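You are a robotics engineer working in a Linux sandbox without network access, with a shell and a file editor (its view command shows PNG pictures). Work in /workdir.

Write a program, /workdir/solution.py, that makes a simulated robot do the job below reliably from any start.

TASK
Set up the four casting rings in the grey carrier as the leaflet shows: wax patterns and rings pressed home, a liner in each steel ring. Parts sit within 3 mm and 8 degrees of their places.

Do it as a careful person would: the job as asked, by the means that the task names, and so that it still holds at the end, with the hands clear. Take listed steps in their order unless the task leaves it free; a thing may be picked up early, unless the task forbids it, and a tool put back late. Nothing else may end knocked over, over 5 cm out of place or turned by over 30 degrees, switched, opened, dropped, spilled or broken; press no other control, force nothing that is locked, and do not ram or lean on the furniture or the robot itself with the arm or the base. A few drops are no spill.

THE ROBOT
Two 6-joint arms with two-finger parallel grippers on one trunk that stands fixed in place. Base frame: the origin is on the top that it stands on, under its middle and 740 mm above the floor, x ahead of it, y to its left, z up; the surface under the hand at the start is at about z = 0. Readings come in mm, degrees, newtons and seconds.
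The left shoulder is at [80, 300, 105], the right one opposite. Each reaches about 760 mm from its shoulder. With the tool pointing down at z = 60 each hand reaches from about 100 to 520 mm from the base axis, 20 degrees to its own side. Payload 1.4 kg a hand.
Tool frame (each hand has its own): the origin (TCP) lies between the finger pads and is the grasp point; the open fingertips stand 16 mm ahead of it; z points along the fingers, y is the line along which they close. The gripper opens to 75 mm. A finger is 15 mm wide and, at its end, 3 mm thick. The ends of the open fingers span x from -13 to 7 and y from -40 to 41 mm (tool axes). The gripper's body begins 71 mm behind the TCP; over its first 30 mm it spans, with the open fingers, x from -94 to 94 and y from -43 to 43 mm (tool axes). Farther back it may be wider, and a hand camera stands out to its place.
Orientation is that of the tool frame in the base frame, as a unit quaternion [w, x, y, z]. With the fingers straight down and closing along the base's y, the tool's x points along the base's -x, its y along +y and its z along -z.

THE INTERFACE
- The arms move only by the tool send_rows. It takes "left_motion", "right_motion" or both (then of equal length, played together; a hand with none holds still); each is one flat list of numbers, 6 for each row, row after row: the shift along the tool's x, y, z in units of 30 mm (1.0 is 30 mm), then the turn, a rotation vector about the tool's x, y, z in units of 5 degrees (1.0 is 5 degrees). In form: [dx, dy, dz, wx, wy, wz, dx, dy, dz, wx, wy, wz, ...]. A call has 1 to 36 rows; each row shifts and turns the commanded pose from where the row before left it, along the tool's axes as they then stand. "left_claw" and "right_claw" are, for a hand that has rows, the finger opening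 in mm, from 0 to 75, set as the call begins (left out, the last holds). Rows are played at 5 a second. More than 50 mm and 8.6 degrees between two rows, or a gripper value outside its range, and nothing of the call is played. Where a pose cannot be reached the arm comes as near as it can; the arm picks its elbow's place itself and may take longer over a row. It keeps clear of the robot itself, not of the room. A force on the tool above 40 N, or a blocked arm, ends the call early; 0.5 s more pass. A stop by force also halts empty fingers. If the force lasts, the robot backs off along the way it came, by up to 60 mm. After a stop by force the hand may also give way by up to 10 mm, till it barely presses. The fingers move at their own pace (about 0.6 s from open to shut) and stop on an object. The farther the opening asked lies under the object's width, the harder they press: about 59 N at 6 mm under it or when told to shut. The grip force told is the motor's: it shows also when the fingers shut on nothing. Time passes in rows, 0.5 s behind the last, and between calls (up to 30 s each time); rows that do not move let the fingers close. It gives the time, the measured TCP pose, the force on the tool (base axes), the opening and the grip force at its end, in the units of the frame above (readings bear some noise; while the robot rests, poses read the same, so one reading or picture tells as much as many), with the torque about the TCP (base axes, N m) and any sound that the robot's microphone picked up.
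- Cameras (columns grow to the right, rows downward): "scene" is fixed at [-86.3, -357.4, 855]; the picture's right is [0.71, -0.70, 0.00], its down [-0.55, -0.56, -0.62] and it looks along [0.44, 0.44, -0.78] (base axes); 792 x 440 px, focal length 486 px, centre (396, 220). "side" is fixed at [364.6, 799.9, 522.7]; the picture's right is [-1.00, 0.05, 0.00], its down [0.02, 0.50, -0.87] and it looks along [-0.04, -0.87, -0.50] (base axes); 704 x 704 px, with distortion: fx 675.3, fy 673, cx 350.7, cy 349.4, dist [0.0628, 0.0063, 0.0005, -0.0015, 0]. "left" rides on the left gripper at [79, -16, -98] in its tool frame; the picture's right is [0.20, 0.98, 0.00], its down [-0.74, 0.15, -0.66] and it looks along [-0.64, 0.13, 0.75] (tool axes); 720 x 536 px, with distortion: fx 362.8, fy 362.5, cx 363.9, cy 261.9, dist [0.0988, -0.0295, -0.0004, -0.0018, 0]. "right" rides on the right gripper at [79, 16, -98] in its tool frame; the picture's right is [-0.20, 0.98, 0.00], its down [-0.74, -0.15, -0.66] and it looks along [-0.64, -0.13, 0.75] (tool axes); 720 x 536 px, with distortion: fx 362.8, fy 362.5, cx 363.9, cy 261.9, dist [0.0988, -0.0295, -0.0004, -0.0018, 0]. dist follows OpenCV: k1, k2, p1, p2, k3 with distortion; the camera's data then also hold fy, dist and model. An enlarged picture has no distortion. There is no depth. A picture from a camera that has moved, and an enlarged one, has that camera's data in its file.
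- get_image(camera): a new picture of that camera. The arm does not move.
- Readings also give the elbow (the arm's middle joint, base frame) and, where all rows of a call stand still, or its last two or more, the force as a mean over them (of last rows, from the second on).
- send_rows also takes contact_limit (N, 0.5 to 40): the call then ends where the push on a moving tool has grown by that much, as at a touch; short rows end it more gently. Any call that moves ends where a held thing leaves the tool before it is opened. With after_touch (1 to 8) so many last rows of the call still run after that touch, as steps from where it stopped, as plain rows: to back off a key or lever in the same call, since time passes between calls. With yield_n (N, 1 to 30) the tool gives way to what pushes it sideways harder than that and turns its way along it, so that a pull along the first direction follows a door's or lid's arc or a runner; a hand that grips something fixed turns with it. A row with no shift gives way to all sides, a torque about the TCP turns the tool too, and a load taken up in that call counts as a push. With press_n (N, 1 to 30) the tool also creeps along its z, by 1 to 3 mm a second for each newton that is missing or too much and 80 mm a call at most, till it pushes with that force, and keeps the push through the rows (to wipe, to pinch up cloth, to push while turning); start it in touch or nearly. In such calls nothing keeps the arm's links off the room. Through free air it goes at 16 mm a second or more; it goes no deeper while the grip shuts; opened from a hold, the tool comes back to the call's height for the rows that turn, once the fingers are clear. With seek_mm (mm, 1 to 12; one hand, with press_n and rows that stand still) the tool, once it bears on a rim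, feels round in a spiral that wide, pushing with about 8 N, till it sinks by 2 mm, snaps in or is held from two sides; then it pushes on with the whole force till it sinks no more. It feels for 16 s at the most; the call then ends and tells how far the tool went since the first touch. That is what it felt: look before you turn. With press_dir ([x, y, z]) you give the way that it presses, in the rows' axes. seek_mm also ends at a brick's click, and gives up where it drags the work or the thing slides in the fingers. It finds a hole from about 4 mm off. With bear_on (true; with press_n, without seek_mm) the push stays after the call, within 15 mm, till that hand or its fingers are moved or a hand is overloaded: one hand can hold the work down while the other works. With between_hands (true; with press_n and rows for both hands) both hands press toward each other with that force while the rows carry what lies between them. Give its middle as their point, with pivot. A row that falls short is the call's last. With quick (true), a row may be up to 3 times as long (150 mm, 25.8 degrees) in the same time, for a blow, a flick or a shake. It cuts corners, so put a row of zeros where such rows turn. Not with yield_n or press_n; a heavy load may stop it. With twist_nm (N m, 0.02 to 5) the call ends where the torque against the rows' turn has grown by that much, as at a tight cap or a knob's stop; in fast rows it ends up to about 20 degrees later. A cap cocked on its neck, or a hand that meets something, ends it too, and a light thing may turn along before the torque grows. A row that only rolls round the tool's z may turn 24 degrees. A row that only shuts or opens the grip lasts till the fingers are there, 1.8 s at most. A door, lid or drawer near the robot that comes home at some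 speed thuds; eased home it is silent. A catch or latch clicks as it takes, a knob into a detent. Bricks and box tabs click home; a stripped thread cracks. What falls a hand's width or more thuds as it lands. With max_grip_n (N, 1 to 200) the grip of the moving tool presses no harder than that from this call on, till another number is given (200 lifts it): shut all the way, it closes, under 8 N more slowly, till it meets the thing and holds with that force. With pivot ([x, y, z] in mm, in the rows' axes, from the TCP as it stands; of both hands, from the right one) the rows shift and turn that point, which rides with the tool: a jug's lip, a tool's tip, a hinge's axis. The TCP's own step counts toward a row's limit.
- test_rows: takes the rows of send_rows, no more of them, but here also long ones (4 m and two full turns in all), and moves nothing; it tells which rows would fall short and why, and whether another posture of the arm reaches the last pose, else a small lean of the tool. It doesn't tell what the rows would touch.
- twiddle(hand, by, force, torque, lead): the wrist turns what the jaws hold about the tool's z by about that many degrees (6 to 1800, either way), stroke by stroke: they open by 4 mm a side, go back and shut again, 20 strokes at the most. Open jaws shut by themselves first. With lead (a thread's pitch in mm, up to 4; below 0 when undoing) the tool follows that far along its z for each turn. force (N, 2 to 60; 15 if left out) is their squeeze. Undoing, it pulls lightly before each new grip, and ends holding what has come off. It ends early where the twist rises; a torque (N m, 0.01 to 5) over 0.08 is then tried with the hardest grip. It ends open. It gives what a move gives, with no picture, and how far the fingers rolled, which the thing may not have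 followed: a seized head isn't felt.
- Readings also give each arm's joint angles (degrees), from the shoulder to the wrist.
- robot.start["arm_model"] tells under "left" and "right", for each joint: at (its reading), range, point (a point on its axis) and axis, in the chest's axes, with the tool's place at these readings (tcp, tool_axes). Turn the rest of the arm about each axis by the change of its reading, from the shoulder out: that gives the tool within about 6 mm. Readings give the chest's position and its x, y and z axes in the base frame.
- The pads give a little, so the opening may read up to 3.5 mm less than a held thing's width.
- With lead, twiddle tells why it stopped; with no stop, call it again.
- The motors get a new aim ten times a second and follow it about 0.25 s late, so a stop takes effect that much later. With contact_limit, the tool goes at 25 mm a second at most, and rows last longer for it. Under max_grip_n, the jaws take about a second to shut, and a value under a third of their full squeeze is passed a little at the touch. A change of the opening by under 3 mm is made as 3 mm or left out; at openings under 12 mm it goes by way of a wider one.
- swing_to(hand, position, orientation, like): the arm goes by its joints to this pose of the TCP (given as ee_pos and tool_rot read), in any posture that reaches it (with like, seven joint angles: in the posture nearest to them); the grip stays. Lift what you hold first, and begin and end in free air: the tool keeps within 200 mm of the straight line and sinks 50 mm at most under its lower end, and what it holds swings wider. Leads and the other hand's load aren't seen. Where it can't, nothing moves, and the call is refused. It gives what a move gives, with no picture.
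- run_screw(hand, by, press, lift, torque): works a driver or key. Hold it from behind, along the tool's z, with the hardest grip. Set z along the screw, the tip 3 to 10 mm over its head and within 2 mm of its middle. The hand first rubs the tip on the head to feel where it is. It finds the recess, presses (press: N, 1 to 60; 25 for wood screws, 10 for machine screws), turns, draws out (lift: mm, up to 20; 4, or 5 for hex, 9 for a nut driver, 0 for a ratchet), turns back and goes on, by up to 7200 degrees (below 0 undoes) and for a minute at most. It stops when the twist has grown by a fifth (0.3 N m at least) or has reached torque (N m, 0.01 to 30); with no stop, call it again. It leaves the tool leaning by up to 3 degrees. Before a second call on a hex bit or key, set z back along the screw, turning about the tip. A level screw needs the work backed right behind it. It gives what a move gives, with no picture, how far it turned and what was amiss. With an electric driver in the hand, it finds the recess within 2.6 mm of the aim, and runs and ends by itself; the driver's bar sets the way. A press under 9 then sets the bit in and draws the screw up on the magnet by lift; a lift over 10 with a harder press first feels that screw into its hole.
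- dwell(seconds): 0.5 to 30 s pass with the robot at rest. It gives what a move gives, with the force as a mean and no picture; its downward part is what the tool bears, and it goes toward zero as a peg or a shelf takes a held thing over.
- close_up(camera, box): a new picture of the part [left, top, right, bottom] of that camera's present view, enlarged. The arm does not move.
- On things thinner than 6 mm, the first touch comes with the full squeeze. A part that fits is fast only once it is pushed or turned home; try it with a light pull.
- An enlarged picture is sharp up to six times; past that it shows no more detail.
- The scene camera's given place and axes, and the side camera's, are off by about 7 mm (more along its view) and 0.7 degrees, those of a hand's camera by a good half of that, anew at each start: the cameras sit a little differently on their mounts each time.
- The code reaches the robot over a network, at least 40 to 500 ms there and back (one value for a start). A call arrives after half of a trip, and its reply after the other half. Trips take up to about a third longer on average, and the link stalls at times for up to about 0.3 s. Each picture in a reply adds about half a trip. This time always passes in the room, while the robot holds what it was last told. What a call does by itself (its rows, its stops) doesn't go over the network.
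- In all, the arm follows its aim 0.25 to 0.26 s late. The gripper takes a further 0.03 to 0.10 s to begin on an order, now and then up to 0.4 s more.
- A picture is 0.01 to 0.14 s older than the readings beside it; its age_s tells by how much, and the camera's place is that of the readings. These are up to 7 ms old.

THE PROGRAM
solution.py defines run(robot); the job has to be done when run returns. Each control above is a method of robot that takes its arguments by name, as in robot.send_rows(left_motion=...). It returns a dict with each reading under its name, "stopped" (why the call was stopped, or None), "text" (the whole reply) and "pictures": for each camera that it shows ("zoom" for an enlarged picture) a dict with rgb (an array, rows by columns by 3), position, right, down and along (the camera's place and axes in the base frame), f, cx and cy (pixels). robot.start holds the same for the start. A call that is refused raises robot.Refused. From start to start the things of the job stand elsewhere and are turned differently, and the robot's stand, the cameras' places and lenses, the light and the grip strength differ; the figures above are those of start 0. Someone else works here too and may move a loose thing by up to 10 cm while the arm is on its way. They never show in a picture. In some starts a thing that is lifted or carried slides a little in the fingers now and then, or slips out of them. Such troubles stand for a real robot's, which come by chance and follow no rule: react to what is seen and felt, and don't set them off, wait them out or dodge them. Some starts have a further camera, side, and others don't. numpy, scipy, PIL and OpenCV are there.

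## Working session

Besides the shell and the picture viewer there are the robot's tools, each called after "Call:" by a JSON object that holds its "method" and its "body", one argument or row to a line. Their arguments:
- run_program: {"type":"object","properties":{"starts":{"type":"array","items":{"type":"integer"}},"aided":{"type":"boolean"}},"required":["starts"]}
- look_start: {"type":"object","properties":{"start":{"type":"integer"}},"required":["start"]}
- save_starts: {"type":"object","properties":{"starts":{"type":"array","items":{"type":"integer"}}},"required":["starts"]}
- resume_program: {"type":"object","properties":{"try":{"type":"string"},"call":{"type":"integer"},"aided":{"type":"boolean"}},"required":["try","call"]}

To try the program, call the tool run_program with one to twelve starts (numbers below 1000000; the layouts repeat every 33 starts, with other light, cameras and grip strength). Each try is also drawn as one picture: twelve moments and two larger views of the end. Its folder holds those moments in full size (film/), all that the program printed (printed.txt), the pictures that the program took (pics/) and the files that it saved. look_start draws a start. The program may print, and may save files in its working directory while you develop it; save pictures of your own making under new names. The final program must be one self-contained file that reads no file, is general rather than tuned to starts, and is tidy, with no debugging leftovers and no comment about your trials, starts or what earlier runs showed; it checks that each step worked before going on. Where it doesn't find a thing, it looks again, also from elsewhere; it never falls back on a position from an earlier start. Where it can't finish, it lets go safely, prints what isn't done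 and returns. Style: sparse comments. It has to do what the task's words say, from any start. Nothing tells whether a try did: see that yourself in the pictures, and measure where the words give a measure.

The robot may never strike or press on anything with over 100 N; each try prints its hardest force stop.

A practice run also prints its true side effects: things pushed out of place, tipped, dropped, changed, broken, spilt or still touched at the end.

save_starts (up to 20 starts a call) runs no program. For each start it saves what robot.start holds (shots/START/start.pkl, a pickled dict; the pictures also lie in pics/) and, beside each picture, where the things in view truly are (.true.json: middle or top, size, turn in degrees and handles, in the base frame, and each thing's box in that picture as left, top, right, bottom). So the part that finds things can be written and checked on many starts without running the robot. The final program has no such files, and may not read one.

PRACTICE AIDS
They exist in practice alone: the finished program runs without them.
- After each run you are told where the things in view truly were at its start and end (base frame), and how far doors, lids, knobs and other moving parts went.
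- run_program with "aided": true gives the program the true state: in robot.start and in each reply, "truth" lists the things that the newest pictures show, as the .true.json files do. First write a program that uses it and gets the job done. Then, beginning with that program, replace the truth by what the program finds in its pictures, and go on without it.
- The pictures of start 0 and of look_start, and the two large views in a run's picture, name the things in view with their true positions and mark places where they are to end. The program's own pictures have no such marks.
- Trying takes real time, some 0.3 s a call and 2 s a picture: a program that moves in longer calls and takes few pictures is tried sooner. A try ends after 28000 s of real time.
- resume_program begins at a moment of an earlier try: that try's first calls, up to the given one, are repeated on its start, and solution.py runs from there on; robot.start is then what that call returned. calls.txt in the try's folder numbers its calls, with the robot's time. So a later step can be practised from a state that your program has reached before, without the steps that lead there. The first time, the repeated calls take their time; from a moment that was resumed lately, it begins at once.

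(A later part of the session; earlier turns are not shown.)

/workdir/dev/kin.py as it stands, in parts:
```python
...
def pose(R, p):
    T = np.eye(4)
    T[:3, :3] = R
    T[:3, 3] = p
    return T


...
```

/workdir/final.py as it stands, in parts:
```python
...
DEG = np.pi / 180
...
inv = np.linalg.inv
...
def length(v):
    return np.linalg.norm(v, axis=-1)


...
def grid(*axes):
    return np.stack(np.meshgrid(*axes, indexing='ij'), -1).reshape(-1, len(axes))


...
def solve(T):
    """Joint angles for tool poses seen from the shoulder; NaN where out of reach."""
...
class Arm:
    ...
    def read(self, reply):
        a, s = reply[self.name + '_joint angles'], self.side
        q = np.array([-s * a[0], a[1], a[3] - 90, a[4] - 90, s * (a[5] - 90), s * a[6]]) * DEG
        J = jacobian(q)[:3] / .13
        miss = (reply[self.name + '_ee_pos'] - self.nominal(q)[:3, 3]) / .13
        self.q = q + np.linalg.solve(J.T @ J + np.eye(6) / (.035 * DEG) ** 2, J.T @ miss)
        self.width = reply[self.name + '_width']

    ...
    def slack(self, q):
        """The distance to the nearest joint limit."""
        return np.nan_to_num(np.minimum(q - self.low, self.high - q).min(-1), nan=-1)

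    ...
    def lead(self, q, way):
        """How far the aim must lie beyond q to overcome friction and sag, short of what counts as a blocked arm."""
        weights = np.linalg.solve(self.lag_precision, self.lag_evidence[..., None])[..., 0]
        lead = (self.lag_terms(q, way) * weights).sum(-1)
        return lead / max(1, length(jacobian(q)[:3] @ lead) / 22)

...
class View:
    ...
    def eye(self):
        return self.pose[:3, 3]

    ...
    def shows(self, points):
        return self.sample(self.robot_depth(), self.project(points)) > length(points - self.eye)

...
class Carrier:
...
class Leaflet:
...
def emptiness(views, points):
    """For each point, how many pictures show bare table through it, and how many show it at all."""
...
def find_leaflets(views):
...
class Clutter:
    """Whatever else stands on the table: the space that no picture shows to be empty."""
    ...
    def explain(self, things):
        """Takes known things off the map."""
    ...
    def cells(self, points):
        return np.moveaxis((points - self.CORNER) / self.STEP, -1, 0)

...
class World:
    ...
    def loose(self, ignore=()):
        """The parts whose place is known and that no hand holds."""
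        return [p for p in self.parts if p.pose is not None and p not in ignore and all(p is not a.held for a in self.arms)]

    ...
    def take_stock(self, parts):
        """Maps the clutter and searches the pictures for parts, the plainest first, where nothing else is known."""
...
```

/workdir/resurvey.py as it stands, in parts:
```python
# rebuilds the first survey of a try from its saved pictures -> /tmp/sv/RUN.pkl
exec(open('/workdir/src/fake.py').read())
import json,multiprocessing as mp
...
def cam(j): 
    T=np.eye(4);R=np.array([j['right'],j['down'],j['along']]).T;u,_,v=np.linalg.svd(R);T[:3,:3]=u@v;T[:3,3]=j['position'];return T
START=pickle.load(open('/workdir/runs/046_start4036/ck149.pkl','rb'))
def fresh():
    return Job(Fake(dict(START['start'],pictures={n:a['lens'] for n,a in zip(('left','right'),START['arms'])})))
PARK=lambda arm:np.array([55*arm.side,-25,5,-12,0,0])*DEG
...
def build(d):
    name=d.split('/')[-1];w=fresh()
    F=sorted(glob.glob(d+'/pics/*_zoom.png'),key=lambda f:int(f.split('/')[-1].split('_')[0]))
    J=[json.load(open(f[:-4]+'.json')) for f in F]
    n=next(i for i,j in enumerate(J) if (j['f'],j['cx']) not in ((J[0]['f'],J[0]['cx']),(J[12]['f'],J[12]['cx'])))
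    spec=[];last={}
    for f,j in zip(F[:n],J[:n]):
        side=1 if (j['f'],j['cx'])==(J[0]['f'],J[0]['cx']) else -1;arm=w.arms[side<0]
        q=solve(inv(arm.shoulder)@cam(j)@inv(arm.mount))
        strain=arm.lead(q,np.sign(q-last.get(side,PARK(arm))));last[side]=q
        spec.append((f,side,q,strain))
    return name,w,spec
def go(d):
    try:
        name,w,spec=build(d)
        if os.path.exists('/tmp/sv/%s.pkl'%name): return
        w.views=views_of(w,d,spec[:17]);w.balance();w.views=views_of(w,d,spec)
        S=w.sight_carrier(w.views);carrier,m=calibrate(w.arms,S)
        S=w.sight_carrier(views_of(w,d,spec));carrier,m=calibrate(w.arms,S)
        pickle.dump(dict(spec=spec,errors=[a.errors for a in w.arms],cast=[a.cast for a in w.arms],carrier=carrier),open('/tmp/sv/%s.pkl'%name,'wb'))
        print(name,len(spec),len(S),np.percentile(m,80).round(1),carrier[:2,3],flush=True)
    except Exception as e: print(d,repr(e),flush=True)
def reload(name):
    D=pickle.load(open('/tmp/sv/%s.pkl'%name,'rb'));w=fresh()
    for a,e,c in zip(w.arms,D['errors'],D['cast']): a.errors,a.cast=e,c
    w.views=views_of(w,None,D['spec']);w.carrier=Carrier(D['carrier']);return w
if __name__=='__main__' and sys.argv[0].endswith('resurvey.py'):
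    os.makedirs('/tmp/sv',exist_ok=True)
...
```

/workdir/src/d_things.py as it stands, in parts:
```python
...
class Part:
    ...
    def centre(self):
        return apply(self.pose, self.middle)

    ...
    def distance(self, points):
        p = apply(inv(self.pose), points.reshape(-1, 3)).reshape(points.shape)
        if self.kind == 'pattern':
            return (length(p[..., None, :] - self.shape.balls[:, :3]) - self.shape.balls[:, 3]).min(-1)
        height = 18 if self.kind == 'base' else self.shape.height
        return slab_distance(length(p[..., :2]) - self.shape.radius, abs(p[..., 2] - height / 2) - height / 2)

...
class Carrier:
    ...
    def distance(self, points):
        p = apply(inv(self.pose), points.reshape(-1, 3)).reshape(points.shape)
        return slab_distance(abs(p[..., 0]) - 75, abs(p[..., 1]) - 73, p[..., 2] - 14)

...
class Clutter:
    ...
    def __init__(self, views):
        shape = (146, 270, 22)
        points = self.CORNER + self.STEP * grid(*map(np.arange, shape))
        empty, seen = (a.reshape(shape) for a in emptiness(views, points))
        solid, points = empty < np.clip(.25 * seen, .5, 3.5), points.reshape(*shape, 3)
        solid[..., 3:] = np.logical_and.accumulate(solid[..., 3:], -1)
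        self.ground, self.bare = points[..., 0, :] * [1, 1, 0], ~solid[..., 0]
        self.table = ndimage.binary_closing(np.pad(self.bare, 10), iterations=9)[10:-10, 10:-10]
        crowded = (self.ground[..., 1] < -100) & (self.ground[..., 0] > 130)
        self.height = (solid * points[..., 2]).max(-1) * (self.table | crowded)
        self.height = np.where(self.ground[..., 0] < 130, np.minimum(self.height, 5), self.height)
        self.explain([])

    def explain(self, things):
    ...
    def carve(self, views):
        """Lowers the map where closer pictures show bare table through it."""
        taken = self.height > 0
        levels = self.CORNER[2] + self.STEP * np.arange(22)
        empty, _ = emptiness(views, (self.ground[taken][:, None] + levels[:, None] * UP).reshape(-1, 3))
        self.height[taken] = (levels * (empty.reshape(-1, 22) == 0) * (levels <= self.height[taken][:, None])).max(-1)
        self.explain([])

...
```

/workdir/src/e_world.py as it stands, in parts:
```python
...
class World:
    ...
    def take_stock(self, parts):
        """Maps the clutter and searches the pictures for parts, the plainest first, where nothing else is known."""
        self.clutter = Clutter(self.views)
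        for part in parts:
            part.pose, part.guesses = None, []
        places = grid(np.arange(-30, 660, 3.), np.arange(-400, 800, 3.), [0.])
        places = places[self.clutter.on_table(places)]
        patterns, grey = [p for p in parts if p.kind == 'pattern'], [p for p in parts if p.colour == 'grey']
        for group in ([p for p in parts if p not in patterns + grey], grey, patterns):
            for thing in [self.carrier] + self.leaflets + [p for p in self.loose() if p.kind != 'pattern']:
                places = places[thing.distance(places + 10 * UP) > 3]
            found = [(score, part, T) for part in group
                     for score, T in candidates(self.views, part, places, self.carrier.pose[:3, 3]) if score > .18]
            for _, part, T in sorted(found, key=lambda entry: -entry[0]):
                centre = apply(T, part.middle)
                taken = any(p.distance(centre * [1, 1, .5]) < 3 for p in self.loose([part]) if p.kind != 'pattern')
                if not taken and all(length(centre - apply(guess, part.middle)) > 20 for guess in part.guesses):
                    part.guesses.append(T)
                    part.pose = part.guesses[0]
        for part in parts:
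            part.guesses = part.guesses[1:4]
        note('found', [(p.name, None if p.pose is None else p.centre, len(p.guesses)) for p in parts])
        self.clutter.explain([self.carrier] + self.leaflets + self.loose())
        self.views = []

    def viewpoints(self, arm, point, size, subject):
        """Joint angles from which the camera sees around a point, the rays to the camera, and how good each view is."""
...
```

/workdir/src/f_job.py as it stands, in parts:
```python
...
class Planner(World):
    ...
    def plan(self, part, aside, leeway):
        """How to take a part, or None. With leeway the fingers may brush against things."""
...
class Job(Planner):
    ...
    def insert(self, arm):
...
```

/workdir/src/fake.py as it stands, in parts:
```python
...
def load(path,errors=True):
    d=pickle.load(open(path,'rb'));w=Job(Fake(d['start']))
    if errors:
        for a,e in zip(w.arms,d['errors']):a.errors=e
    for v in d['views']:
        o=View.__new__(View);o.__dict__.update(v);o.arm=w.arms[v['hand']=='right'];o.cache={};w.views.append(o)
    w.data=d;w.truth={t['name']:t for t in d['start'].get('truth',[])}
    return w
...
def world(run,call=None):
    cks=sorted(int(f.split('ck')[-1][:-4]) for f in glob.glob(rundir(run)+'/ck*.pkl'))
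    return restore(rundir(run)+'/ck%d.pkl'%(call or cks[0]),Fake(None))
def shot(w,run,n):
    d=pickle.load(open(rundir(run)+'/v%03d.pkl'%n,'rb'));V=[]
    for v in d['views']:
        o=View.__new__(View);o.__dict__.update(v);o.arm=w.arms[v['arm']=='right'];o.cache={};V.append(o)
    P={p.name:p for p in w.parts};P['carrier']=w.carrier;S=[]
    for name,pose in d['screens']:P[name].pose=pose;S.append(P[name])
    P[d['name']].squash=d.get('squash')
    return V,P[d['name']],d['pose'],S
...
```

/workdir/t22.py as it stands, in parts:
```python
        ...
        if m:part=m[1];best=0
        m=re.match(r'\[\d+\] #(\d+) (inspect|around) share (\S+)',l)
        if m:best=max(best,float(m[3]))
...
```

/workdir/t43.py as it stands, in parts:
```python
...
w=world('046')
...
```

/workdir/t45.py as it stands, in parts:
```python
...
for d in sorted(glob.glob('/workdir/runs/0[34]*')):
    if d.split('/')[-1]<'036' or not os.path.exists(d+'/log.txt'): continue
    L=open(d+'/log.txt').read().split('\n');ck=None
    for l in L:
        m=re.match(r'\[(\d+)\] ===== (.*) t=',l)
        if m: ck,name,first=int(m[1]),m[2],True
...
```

```bash
cd /workdir; python3 - <<'E'
s=open('resurvey.py').read()
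old=s[s.index("    n=next(i for i,j"):s.index("    return name,w,spec")]
new='''    n=next(i for i,j in enumerate(J) if j['f']>J[0]['f']*1.1)
    Q=[[solve(inv(a.shoulder)@cam(j)@inv(a.mount)) for a in w.arms] for j in J[:n]]
    ok=np.array([[a.slack(q)>-1.5*DEG for a,q in zip(w.arms,qq)] for qq in Q])
    best=min(((a,b,c) for a in range(6,11) for b in range(a+4,a+8) for c in range(b,n+1)),key=lambda t:(~ok[:t[0],0]).sum()+(~ok[t[0]:t[1],1]).sum()+(~ok[t[1]:t[2],0]).sum()+(~ok[t[2]:,1]).sum()+.01*abs(t[0]-10)+.01*abs(t[1]-17)+.01*abs(t[2]-28))
    a,b,c=best;spec=[];last={}
    for i,f in enumerate(F[:n]):
        k=int(a<=i<b or i>=c);side=1-2*k;arm=w.arms[k];q=Q[i][k]
        if np.isnan(q).any(): continue
        strain=arm.lead(q,np.sign(q-last.get(side,PARK(arm))));last[side]=q
        spec.append((f,side,q,strain))
'''
s=s.replace(old,new)
open('resurvey.py','w').write(s)
E
time python3 resurvey.py 048_start5037 048_start5040
```

```text
048_start5037 39 24 2.2 [317.36  61.31]
048_start5040 43 25 1.4 [299.83 213.6 ]
real	0m22.008s
user	0m41.631s
sys	0m1.495s
```

```bash
cd /workdir; time python3 resurvey.py 043 044 045 047 048 042 041 040; ls /tmp/sv | wc -l
```

```text
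040_start56 39 24 2.1 [213.24  14.97]
040_start54 43 26 1.9 [317.47  61.88]
040_start57 38 23 1.6 [300.49 214.64]
040_start59 39 26 1.3 [257.98 -20.81]
040_start60 39 23 1.4 [212.39   5.4 ]
040_start82 43 25 1.6 [296.79 209.37]
041_start61 43 24 1.4 [291.39 214.24]
041_start62 39 24 1.3 [246.29   6.24]
041_start64 39 26 1.4 [246.4   28.07]
041_start63 43 25 1.2 [245.95 259.36]
041_start65 43 27 1.8 [269.45  50.19]
041_start66 43 24 1.4 [264.45  18.29]
042_start36 39 24 1.6 [286.08 112.92]
042_start38 43 27 1.6 [288.6   11.14]
042_start39 43 27 2.2 [296.24  27.79]
042_start46 39 27 1.1 [291.46   5.56]
042_start95 43 27 1.2 [247.42   6.88]
042_start96 43 23 1.2 [246.23 261.36]
043_start2013 43 27 1.6 [263.66  18.32]
043_start2017 39 26 2.1 [281.12 129.62]
043_start2022 39 25 1.3 [219.51  30.8 ]
043_start2028 39 23 1.4 [243.38   8.36]
043_start2044 39 24 1.4 [246.5   28.17]
043_start2035 46 23 1.8 [296.25 342.58]
044_start3004 39 23 1.6 [206.42  22.97]
044_start3010 39 25 1.5 [293.36  12.68]
044_start3015 43 28 1.5 [355.32   9.31]
044_start3021 43 28 1.7 [293.96   1.29]
044_start3035 39 23 1.4 [269.96  49.64]
044_start3028 46 20 1.6 [243.8  449.47]
045_start4028 43 24 1.8 [315.44 312.71]
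045_start4034 43 25 1.4 [321.77 109.51]
045_start4040 43 26 1.5 [252.27 188.07]
045_start4036 42 27 2.1 [280.62 179.38]
045_start4045 51 27 2.2 [291.5   14.87]
045_start4049 43 25 2.1 [213.43  14.63]
045_start4052 43 27 1.2 [258.46 -20.12]
045_start4054 47 27 1.5 [291.23 215.9 ]
047_start4036 39 24 1.7 [280.48 179.79]
047_start5019 43 27 3.5 [286.79 112.05]
047_start5021 43 25 1.8 [288.03  12.82]
047_start5022 43 28 1.9 [295.15  30.99]
047_start5027 43 27 1.3 [288.17  16.21]
047_start5029 39 26 1.6 [291.4    6.35]
048_start5032 43 24 1.2 [298.15 208.88]
048_start5033 43 25 2.0 [276.81  60.48]
048_start5036 39 23 1.5 [297.18 105.85]
048_start5043 39 26 2.0 [212.35   4.37]
048_start5045 39 24 1.1 [246.73   6.61]
048_start5046 43 26 1.6 [246.24 261.87]
52
real	9m39.691s
user	18m25.542s
sys	0m33.243s
```

```bash
cd /workdir; cat > t48.py <<'E'
exec(open('/workdir/resurvey.py').read().split("if __name__")[0])
w=reload(sys.argv[1]);print(w.carrier.pose[:3,3])
P=np.array([440,-380,40.])
V=[v for v in w.views if v.shows(P)]
print(len(V),[ (v.eye.round(0)) for v in V])
V=V[:12]
ims=[cv2.resize(gam(v.rgb,.7),(480,357)) for v in V];ims+=[0*ims[0]]*(-len(ims)%3)
cv2.imwrite('m1.png',np.vstack([np.hstack(ims[i:i+3]) for i in range(0,len(ims),3)])[...,::-1])
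E
python3 t48.py 048_start5037
```

```text
[317.36  61.31   0.  ]
7 [array([ 68.,  83., 291.]), array([ 318., -386.,  297.]), array([ 372., -360.,  321.]), array([242., 314., 141.]), array([ 86.,  68., 185.]), array([170.,   5., 212.]), array([457., 262., 149.])]
```

View /workdir/m1.png

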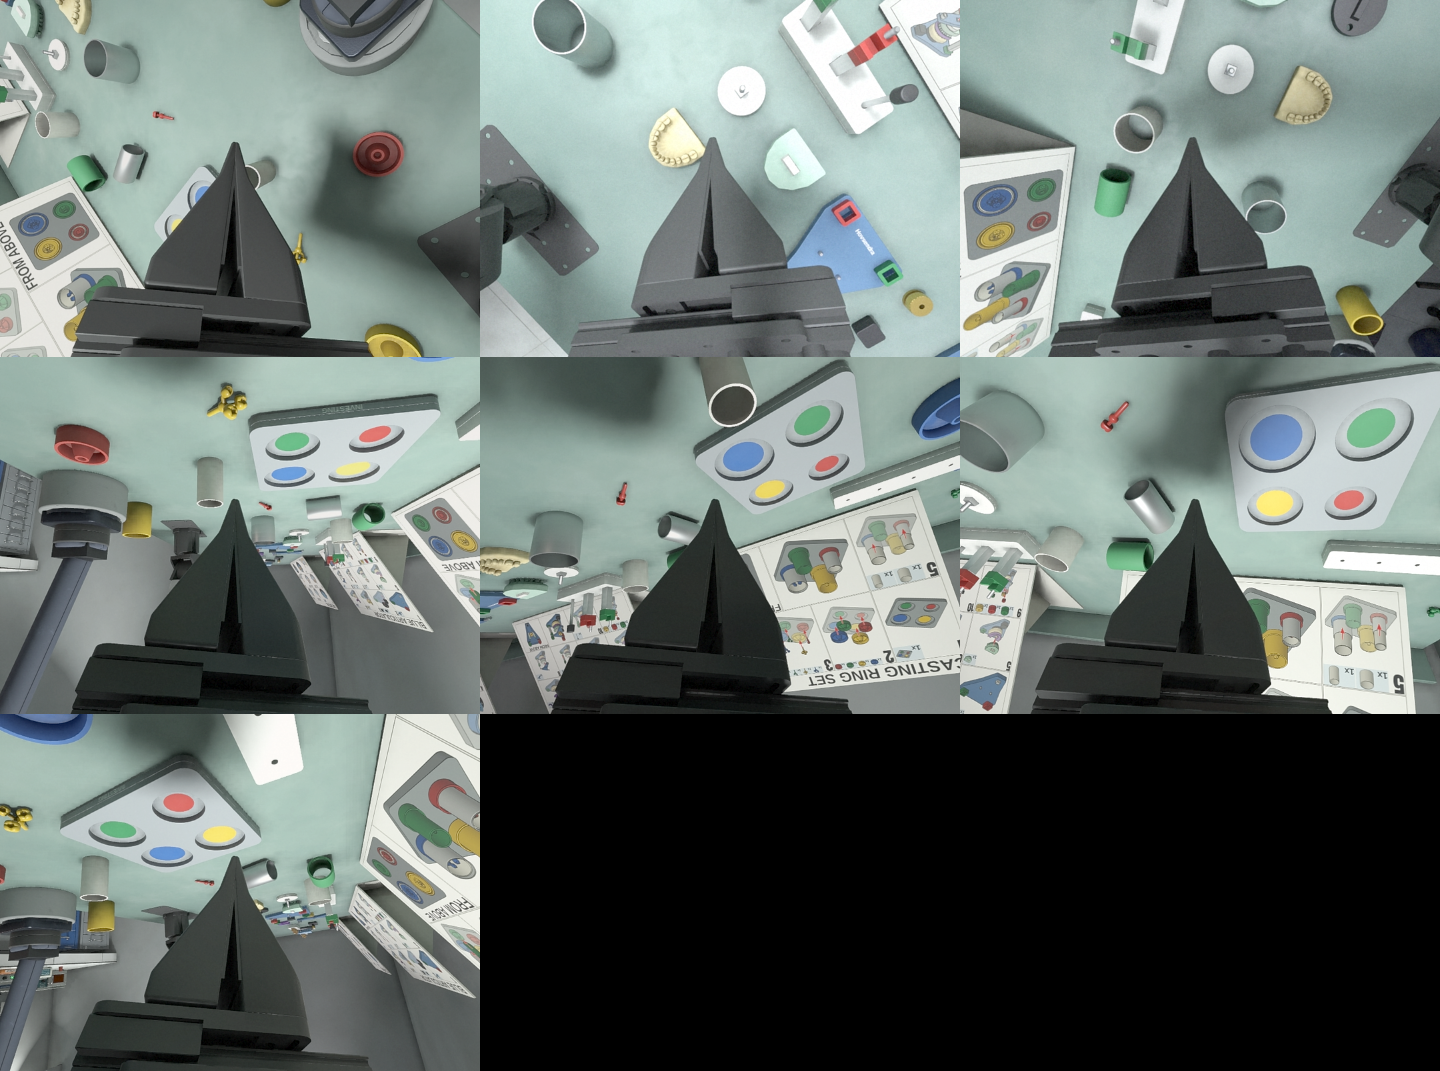

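```bash
cd /workdir; cat > t49.py <<'E'
exec(open('/workdir/resurvey.py').read().split("if __name__")[0])
import time
def go(name):
    if os.path.exists('/tmp/sv2/%s.pkl'%name): return
    w=reload(name);w.leaflets=find_leaflets(w.views);V=w.views
    shape=(146,270,22)
    points=Clutter.CORNER+5*grid(*map(np.arange,shape))
    empty,seen=(a.reshape(shape) for a in emptiness(V,points))
    w.take_stock(w.parts)
    pickle.dump(dict(empty=np.uint8(empty),seen=np.uint8(seen),leaflets=[l.pose for l in w.leaflets],parts=[(p.pose,p.guesses) for p in w.parts],H=w.clutter.height),open('/tmp/sv2/%s.pkl'%name,'wb'))
    print(name,[l.pose[:2,3] for l in w.leaflets],flush=True)
os.makedirs('/tmp/sv2',exist_ok=True)
names=sorted(os.path.basename(f)[:-4] for f in glob.glob('/tmp/sv/*.pkl'))
first=[n for n in names if int(n.split('start')[1])%33 in (21,5,6,13,29,31,11,27,0)]
first.sort(key=lambda n:'5037' not in n)
print(len(first))
with mp.Pool(2) as P: list(P.imap(go,first))
E
time timeout 560 python3 t49.py
```

```text
18
048_start5037 [array([519.,   4.]), array([ 516., -588.])]
040_start54 [array([519.,   4.]), array([ 426., -544.])]
040_start60 [array([510.,  28.]), array([ 495., -580.])]
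041_start62 [array([480.,  16.]), array([ 459., -580.])]
041_start64 [array([540.,  48.]), array([ 426., -536.])]
041_start66 [array([510.,   8.]), array([ 501., -568.])]
042_start38 [array([522., -12.]), array([ 429., -548.]), array([525., 728.])]
042_start39 [array([540.,  -4.]), array([ 489., -596.])]
042_start46 [array([519., -16.]), array([ 495., -584.])]
042_start95 [array([483.,  20.]), array([ 459., -580.])]
real	9m20.011s
user	0m0.486s
sys	0m0.064s
```

```bash
cd /workdir; ls /tmp/sv2; ps aux | grep -c "t49" ; uptime; free -g | head -2
```

```text
040_start54.pkl
040_start60.pkl
041_start62.pkl
041_start64.pkl
041_start66.pkl
042_start38.pkl
042_start39.pkl
042_start46.pkl
042_start95.pkl
048_start5037.pkl
1
 09:13:20 up 1 day,  7:29,  0 users,  load average: 0.14, 0.15, 0.06
               total        used        free      shared  buff/cache   available
Mem:               3           0           3           0           0           3
```

```bash
cd /workdir; cat > t50.py <<'E'
exec(open('/workdir/resurvey.py').read().split("if __name__")[0])
def make(name,variant):
    D=pickle.load(open('/tmp/sv2/%s.pkl'%name,'rb'));S=pickle.load(open('/tmp/sv/%s.pkl'%name,'rb'))
    w=fresh();w.carrier=Carrier(S['carrier']);w.leaflets=[Leaflet(T) for T in D['leaflets']]
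    for a,e in zip(w.arms,S['errors']): a.errors=e
    for p,(T,g) in zip(w.parts,D['parts']): p.pose,p.guesses=T,g
    self=w.clutter=Clutter.__new__(Clutter);shape=(146,270,22)
    points=self.CORNER+self.STEP*grid(*map(np.arange,shape));empty,seen=D['empty'].astype(float),D['seen'].astype(float)
    solid,points=empty<np.clip(.25*seen,.5,3.5),points.reshape(*shape,3)
    raw=solid.copy()
    solid[...,3:]=np.logical_and.accumulate(solid[...,3:],-1)
    self.ground,self.bare=points[...,0,:]*[1,1,0],~solid[...,0]
    self.table=ndimage.binary_closing(np.pad(self.bare,10),iterations=9)[10:-10,10:-10]
    crowded=(self.ground[...,1]<-100)&(self.ground[...,0]>130)
    self.height=(solid*points[...,2]).max(-1)*(self.table|crowded)
    if variant==2: self.height=(raw*points[...,2]).max(-1)*(self.height>0)
    self.height=np.where(self.ground[...,0]<130,np.minimum(self.height,5),self.height)
    self.explain([])
    own=[min(w.leaflets,key=lambda l:length(l.pose[:2,3]-w.carrier.pose[:2,3]))]
    self.explain([w.carrier]+(w.leaflets if variant==0 else own)+w.loose())
    return w
if sys.argv[0].endswith('t50.py'):
  rows=[]
  for f in sorted(glob.glob('/tmp/sv2/*.pkl'))[::-1]:
    name=os.path.basename(f)[:-4];row=[]
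    for variant in (0,1,2):
        w=make(name,variant);H=w.clutter.height[50:130,0:90]
        im=(cv2.applyColorMap(np.uint8(H*2.3),cv2.COLORMAP_JET)*(H[...,None]>0)).astype(np.uint8)
        im=cv2.resize(im,None,fx=3,fy=3,interpolation=cv2.INTER_NEAREST)
        for p in w.loose():
            c=w.clutter.cells(p.centre);cv2.circle(im,(int(c[1]*3),int((c[0]-50)*3)),int(p.shape.radius*.6),(255,255,255),1)
        im=np.ascontiguousarray(im[::-1,::-1]);cv2.putText(im,name[9:]+' v%d'%variant,(2,12),0,.4,(255,255,255),1);im[0]=im[:,0]=90;row.append(im)
    rows.append(np.hstack(row))
  cv2.imwrite('m1.png',np.vstack([np.hstack(rows[i:i+2]) for i in range(0,len(rows),2)]))
E
time timeout 200 python3 t50.py
```

```text
real	0m18.179s
user	0m14.533s
sys	0m0.845s
```

View /workdir/m1.png

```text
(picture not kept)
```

```bash
cd /workdir; grep -n "clutter\|leaflets" src/f_job.py; sed -n '/def locate/,/^    def [a-z_]*(self/p' src/f_job.py | head -90
```

```text
201:        things = [self.carrier, self.clutter] + self.leaflets + self.loose([part])
203:        places = places[(room > part.shape.radius + 28) & self.clutter.on_table(places)][:240]
242:        self.clutter.carve(views)
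279:        self.clutter.explain([part])
    def locate(self, part):
        """Finds and measures a loose part and its close neighbours. The more often it has failed, the longer it looks."""
        score, pose, views = 0, None, None
        for part.pose in self.leads(part):
            try:
                score, pose, views = max((score, pose, views), self.inspect(part), key=lambda entry: entry[0])
            except Setback as reason:
                note('cannot inspect', reason)
            if score > min(.45 + .04 * part.tries, .62):
                break
        part.missed = score < .42
        if part.missed:
            part.pose, part.tries = None, part.tries + 1
            raise Setback('it was not found')
        part.pose, part.guesses = pose, part.guesses if score < .62 else []
        part.placed = part.doubted = self.stands(part)
        if abs(part.underside) < 4:
            part.pose = shift(z=-part.underside) @ pose
        self.clutter.explain([part])
        for other in self.loose([part]):
            poses = [other.pose] + other.guesses * (other.kind == 'pattern')
            near = [T for T in poses if length(apply(T, other.middle) - part.centre) < 50]
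            if near and not other.placed:
                pose, score = measure(views, other, near[0], self.loose([other]))
                show('neighbour', views, other, pose, score, apply(pose, other.middle), lean(pose) / DEG)
                other.pose = pose if score > .45 else other.pose

    def pick(self, part, plan):
```

```bash
cd /workdir; python3 - <<'E'
import sys
sys.path.insert(0,'/workdir/src'); from ed import *
print(open('/workdir/src/ed.py').read())
s=open('src/d_things.py').read()
old='''        solid[..., 3:] = np.logical_and.accumulate(solid[..., 3:], -1)
        self.ground, self.bare = points[..., 0, :] * [1, 1, 0], ~solid[..., 0]
        self.table = ndimage.binary_closing(np.pad(self.bare, 10), iterations=9)[10:-10, 10:-10]
        crowded = (self.ground[..., 1] < -100) & (self.ground[..., 0] > 130)
'''
new='''        self.ground, self.bare = points[..., 0, :] * [1, 1, 0], ~solid[..., 0]
        self.table = ndimage.binary_closing(np.pad(self.bare, 10), iterations=9)[10:-10, 10:-10]
        crowded = (self.ground[..., 1] < -100) & (self.ground[..., 0] > 130)
        # Of a thin post only the head shows, so what floats over a thick thing counts too.
        standing = np.logical_and.accumulate(solid[..., 3:], -1)
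        solid[..., 3:] &= standing | standing[..., 2:3] & crowded[..., None]
'''
assert old in s; open('src/d_things.py','w').write(s.replace(old,new))
s=open('src/e_world.py').read()
old='''        self.clutter.explain([self.carrier] + self.leaflets + self.loose())
'''
new='''        nearest = sorted(self.leaflets, key=lambda leaflet: leaflet.distance(self.carrier.pose[:3, 3]))[:1]
        self.clutter.explain([self.carrier] + nearest + self.loose())
'''
assert old in s; open('src/e_world.py','w').write(s.replace(old,new))
E
sed -n 228,247p src/f_job.py
cat > t51.py <<'E'
exec(open('/workdir/resurvey.py').read().split("if __name__")[0])
import re,time
def newmap(name):
    global emptiness
    D=pickle.load(open('/tmp/sv2/%s.pkl'%name,'rb'));S=pickle.load(open('/tmp/sv/%s.pkl'%name,'rb'))
    w=fresh();w.carrier=Carrier(S['carrier']);w.leaflets=[Leaflet(T) for T in D['leaflets']]
    for a,e in zip(w.arms,S['errors']): a.errors=e
    for p,(T,g) in zip(w.parts,D['parts']): p.pose,p.guesses=T,g
    keep=emptiness;emptiness=lambda v,p:(D['empty'].ravel().astype(float),D['seen'].ravel().astype(float))
    w.clutter=Clutter(None);emptiness=keep
    nearest=sorted(w.leaflets,key=lambda leaflet:leaflet.distance(w.carrier.pose[:3,3]))[:1]
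    w.clutter.explain([w.carrier]+nearest+w.loose());return w
rows=[];cases=[]
for f in sorted(glob.glob('/tmp/sv2/*.pkl'))[::-1]:
    name=os.path.basename(f)[:-4];w=newmap(name);H=w.clutter.height[50:130,0:110]
    im=(cv2.applyColorMap(np.uint8(H*2.3),cv2.COLORMAP_JET)*(H[...,None]>0)).astype(np.uint8)
    im=cv2.resize(im,None,fx=3,fy=3,interpolation=cv2.INTER_NEAREST)
    for p in w.loose():
        c=w.clutter.cells(p.centre);cv2.circle(im,(int(c[1]*3),int((c[0]-50)*3)),int(p.shape.radius*.6),(255,255,255),1)
    im=np.ascontiguousarray(im[::-1,::-1]);cv2.putText(im,name[9:],(2,12),0,.4,(255,255,255),1);im[0]=im[:,0]=90;rows.append(im)
    log='/workdir/runs/'+name+'/log.txt'
    if os.path.exists(log):
        near=[p.name for p in w.loose() if p.centre[1]<-225 and p.centre[0]>330];ck=None;seen=set()
        for l in open(log):
            m=re.match(r'\[(\d+)\] ===== (.*) t=',l)
            if m: ck,pn=int(m[1]),m[2]
            m=re.match(r'\[\d+\] #(\d+) ',l)
            if m and ck and pn in near and pn not in seen: seen.add(pn);cases.append((name,ck,pn,int(m[1])))
cv2.imwrite('m1.png',np.vstack([np.hstack(rows[i:i+5]) for i in range(0,10,5)]))
print(cases,flush=True)
def go(c):
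    run,ck,name,n=c;out=[]
    for new in (0,1):
        w=world(run,ck);p=next(p for p in w.parts if p.name==name)
        if p.pose is None: return c,None
        for a in w.arms:a.subject=p
        if new: w.clutter=newmap(run).clutter
        arm=w.arms[1];nv=len(w.viewpoints(arm,p.centre,30,[p])[0])
        try:
            V=shot(world(run,ck),run,n)[0];w.clutter.carve(V)
        except Exception as e: out.append(repr(e))
        w.clutter.explain([p])
        pl=w.plan(p,False,0);out.append((nv,pl and round(pl.worth,1),pl and pl.move is None))
    return c,p.centre.round(),out
with mp.Pool(2) as P:
    for r in P.imap(go,cases): print(*r,flush=True)
E
time timeout 240 python3 t51.py
```

```text
def sub(f,*pairs):
    f='/workdir/src/'+f
    s=open(f).read()
    for a,b in zip(pairs[::2],pairs[1::2]):
        assert s.count(a)==1,(f,a,s.count(a))
        s=s.replace(a,b)
    open(f,'w').write(s)
def cut(f,a,b,new):
    f='/workdir/src/'+f
    s=open(f).read();i=s.index(a);j=s.index(b,i) if b else len(s)
    open(f,'w').write(s[:i]+new+s[j:])

            yield self.carrier.pose @ shift(*POCKETS[pocket], SEAT[part.kind])

    def is_possible(self, views, part, rivals):
        """Whether a part can lie at its pose: in its own colour, and inside neither the table, the carrier nor a rival."""
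        floor = POCKET_FLOOR if self.carrier.distance(part.centre[None] * [1, 1, 0])[0] < -15 else 0
        if part.kind == 'liner' and self.stands(part) and not self.is_lined(views, part):
            return False
        return part.underside > floor - 5 and part.shows_colour(views) \
            and all(rival.distance(part.centre[None])[0] > -2 for rival in rivals)

    def inspect(self, part):
        """Looks from two sides for a part, at its pose and around it. Gives a score, the best pose and the pictures."""
        point, others = part.centre, self.loose([part])
        views = [self.look(arm, point, 60 if part.kind == 'pattern' else 80) for arm in self.two_sides(point, 22, [part])]
        self.clutter.carve(views)
        part.pose, score = measure(views, part, part.pose, others + [self.carrier])
        show('inspect', views, part, part.pose, score, part.centre, lean(part.pose) / DEG, part.underside)
        rivals = [p for p in others if p.placed and p.kind == part.kind]
        found = [(score * self.is_possible(views, part, rivals), part.pose, views)]
        if found[0][0] < (.7 if part.kind == 'base' else .55):
[('042_start95', 1232, 'large ring liner', 303), ('042_start46', 1039, 'large ring liner', 253), ('042_start39', 1036, 'large ring liner', 258), ('042_start38', 889, 'yellow silicone ring', 202), ('041_start66', 986, 'large steel ring', 236), ('041_start64', 1080, 'large ring liner', 275), ('041_start62', 1140, 'large ring liner', 208), ('040_start60', 1042, 'small ring liner', 268), ('040_start54', 1121, 'large ring liner', 263)]
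('042_start95', 1232, 'large ring liner', 303) [ 468. -291.   26.] [(237, np.float64(17.0), True), (241, np.float64(17.0), True)]
('042_start46', 1039, 'large ring liner', 253) [ 341. -256.   25.] [(231, np.float64(17.0), True), (236, np.float64(17.0), True)]
('042_start39', 1036, 'large ring liner', 258) [ 445. -272.   25.] [(240, np.float64(17.0), True), (237, np.float64(17.0), True)]
('042_start38', 889, 'yellow silicone ring', 202) [ 355. -234.   28.] [(235, np.float64(17.0), True), (231, np.float64(17.0), True)]
('041_start66', 986, 'large steel ring', 236) [ 415. -266.   27.] [(239, np.float64(16.9), True), (234, np.float64(16.9), True)]
('041_start64', 1080, 'large ring liner', 275) [ 493. -229.   26.] [(244, np.float64(17.0), True), (240, np.float64(17.0), True)]
('041_start62', 1140, 'large ring liner', 208) [ 468. -291.   25.] [(239, np.float64(16.7), True), (244, np.float64(14.1), True)]
('040_start60', 1042, 'small ring liner', 268) [ 459. -239.   25.] [(238, np.float64(17.0), True), (242, np.float64(17.0), True)]
('040_start54', 1121, 'large ring liner', 263) [ 434. -264.   25.] [(240, np.float64(14.0), True), (242, np.float64(14.0), True)]
real	0m41.670s
user	0m57.765s
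sys	0m2.466s
```

View /workdir/m1.png

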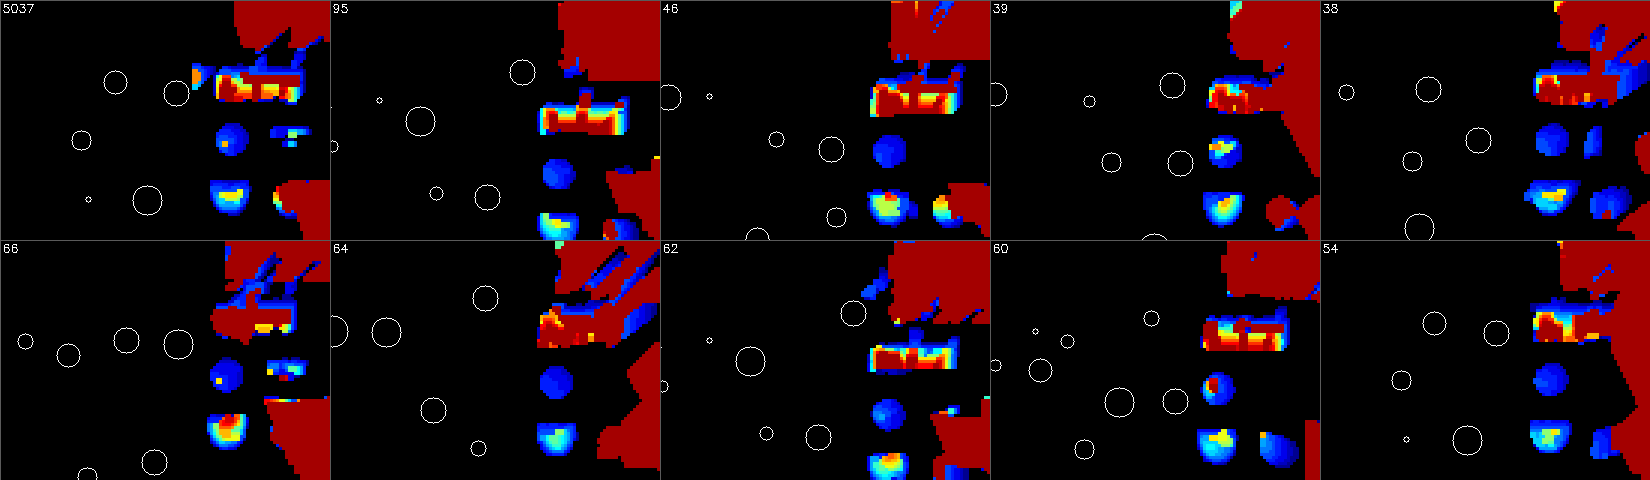

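```bash
cd /workdir; python3 - <<'E'
import sys
sys.path.insert(0,'/workdir/src'); from ed import *
sub('e_world.py','''        nearest = sorted(self.leaflets, key=lambda leaflet: leaflet.distance(self.carrier.pose[:3, 3]))[:1]
        self.clutter.explain([self.carrier] + nearest + self.loose())
''','''        # A leaflet on the crowded side stays on the map, since it cannot be told from what stands before it.
        leaflets = [leaflet for leaflet in self.leaflets if leaflet.pose[1, 3] > -300]
        self.clutter.explain([self.carrier] + leaflets + self.loose())
''')
E
cp -r src src_bak13; python3 tidy.py; diff final_v2.py final.py; python3 -m py_compile final.py && python3 -c "
import importlib.util as u
s=u.spec_from_file_location('s','/workdir/final.py');m=u.module_from_spec(s);s.loader.exec_module(m);print('ok',m.run)"; cp final.py final_v3.py; cp final.py solution.py; df -h /workdir | tail -1
```

```text
unused def run
unused arg hides eye
undefined set()
2247 lines; longest 124 ; over 125: []
1195d1194
<         solid[..., 3:] = np.logical_and.accumulate(solid[..., 3:], -1)
1198a1198,1200
>         # Of a thin post only the head shows, so what floats over a thick thing counts too.
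>         standing = np.logical_and.accumulate(solid[..., 3:], -1)
>         solid[..., 3:] &= standing | standing[..., 2:3] & crowded[..., None]
1493c1495,1497
<         self.clutter.explain([self.carrier] + self.leaflets + self.loose())
---
>         # A leaflet on the crowded side stays on the map, since it cannot be told from what stands before it.
>         leaflets = [leaflet for leaflet in self.leaflets if leaflet.pose[1, 3] > -300]
>         self.clutter.explain([self.carrier] + leaflets + self.loose())
ok <function run at 0x7f970b51c680>
/dev/vda        252G   34G   48G  42% /
```

Call:
{"method": "run_program", "body": {
  "starts": [5037,6027,6035,6012,6037,6011,6033,6014,6018,6030,6007]
}}

```text
start 5037: the simulator could not run this start; take another

start 6027: the simulator could not run this start; take another

start 6035: the simulator could not run this start; take another

start 6012: the simulator could not run this start; take another

start 6037: the simulator could not run this start; take another

start 6011: the simulator could not run this start; take another

start 6033: the simulator could not run this start; take another

start 6014: the simulator could not run this start; take another

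start 6018: the simulator could not run this start; take another

start 6030: the simulator could not run this start; take another

start 6007: the simulator could not run this start; take another
```

```bash
cd /workdir; ls -dt runs/* | head -5; ls runs | tail -3; cmp solution.py final_v3.py && echo v3 in place; free -m | head -2; df -h /workdir /tmp | tail -2; ps aux --sort=-%mem | head -5 | cut -c1-160
```

```text
runs/049_start5037
runs/049_start6027
runs/049_start6012
runs/049_start6030
runs/049_start6037
049_start6033
049_start6035
049_start6037
v3 in place
               total        used        free      shared  buff/cache   available
Mem:            3984         309        3739          13         121        3675
/dev/vda        252G   34G   48G  42% /
/dev/vda        252G   34G   48G  42% /
USER       PID %CPU %MEM    VSZ   RSS TTY      STAT START   TIME COMMAND
root         1  0.5  0.3  67636 15528 ?        S<Ll  2026   9:48 /process_api --firecracker-init --addr 0.0.0.0:2024 --max-ws-buffer-size 32768 --block-local-co
agent     3234  0.0  0.1   7112  4176 ?        R    09:34   0:00 ps aux --sort=-%mem
agent      447  0.0  0.0   6320  3524 ?        Ss    2026   0:01 bash /dev/fd/3
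```

Call:
{"method": "look_start", "body": {
  "start": 6027
}}

```text
clock: 0.0
left_ee_pos: [395.4, 291.9, 123.0]
left_tool_rot: [-0.006, -0.005, 1.0, -0.011]
left_ft_force: [-0.1, 0.2, 0.8]
left_torque: [0.01, -0.02, -0.02]
left_width: 75.0
left_grip_force: 0.1
left_joint angles: [0.6, 24.8, 0.0, 74.9, 81.0, 88.7, 1.1]
left_elbow: [190.9, 299.0, 345.0]
right_ee_pos: [399.8, -293.2, 122.8]
right_tool_rot: [-0.003, 0.002, 1.0, 0.009]
right_ft_force: [-0.4, 0.3, -0.4]
right_torque: [0.01, -0.04, 0.03]
right_width: 75.0
right_grip_force: 0.0
right_joint angles: [0.5, 25.5, 0.0, 73.8, 81.0, 88.9, 0.7]
right_elbow: [193.9, -298.8, 343.0]
chest position: [-0.1, 0.0, 105.2]
chest axes: [[1.0, 0.0, 0.0], [0.0, 1.0, 0.0], [0.0, 0.0, 1.0]]
pictures: runs/050_start6027/pics/000_scene.png, runs/050_start6027/pics/000_right.png, runs/050_start6027/pics/000_left.png, runs/050_start6027/pics/000_side.png
```

```bash
cd /workdir; for d in runs/049_*; do echo $d $(ls $d | tr '\n' ' ') pics=$(ls $d/pics 2>/dev/null | wc -l) $(stat -c %y $d | cut -c12-19); done; cat runs/049_start5037/printed.txt 2>/dev/null | tail -5; tail -3 runs/049_start5037/calls.txt 2>/dev/null
```

```text
runs/049_start5037 pics printed.txt solution.py pics=86 09:17:15
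runs/049_start6007 pics printed.txt solution.py pics=94 09:16:59
runs/049_start6011 pics printed.txt solution.py pics=94 09:16:46
runs/049_start6012 pics printed.txt solution.py pics=94 09:17:13
runs/049_start6014 pics printed.txt solution.py pics=94 09:16:59
runs/049_start6018 pics printed.txt solution.py pics=86 09:16:45
runs/049_start6027 pics printed.txt solution.py pics=86 09:17:14
runs/049_start6030 pics printed.txt solution.py pics=94 09:17:00
runs/049_start6033 pics printed.txt solution.py pics=86 09:16:45
runs/049_start6035 pics printed.txt solution.py pics=86 09:16:45
runs/049_start6037 pics printed.txt solution.py pics=86 09:17:00
```

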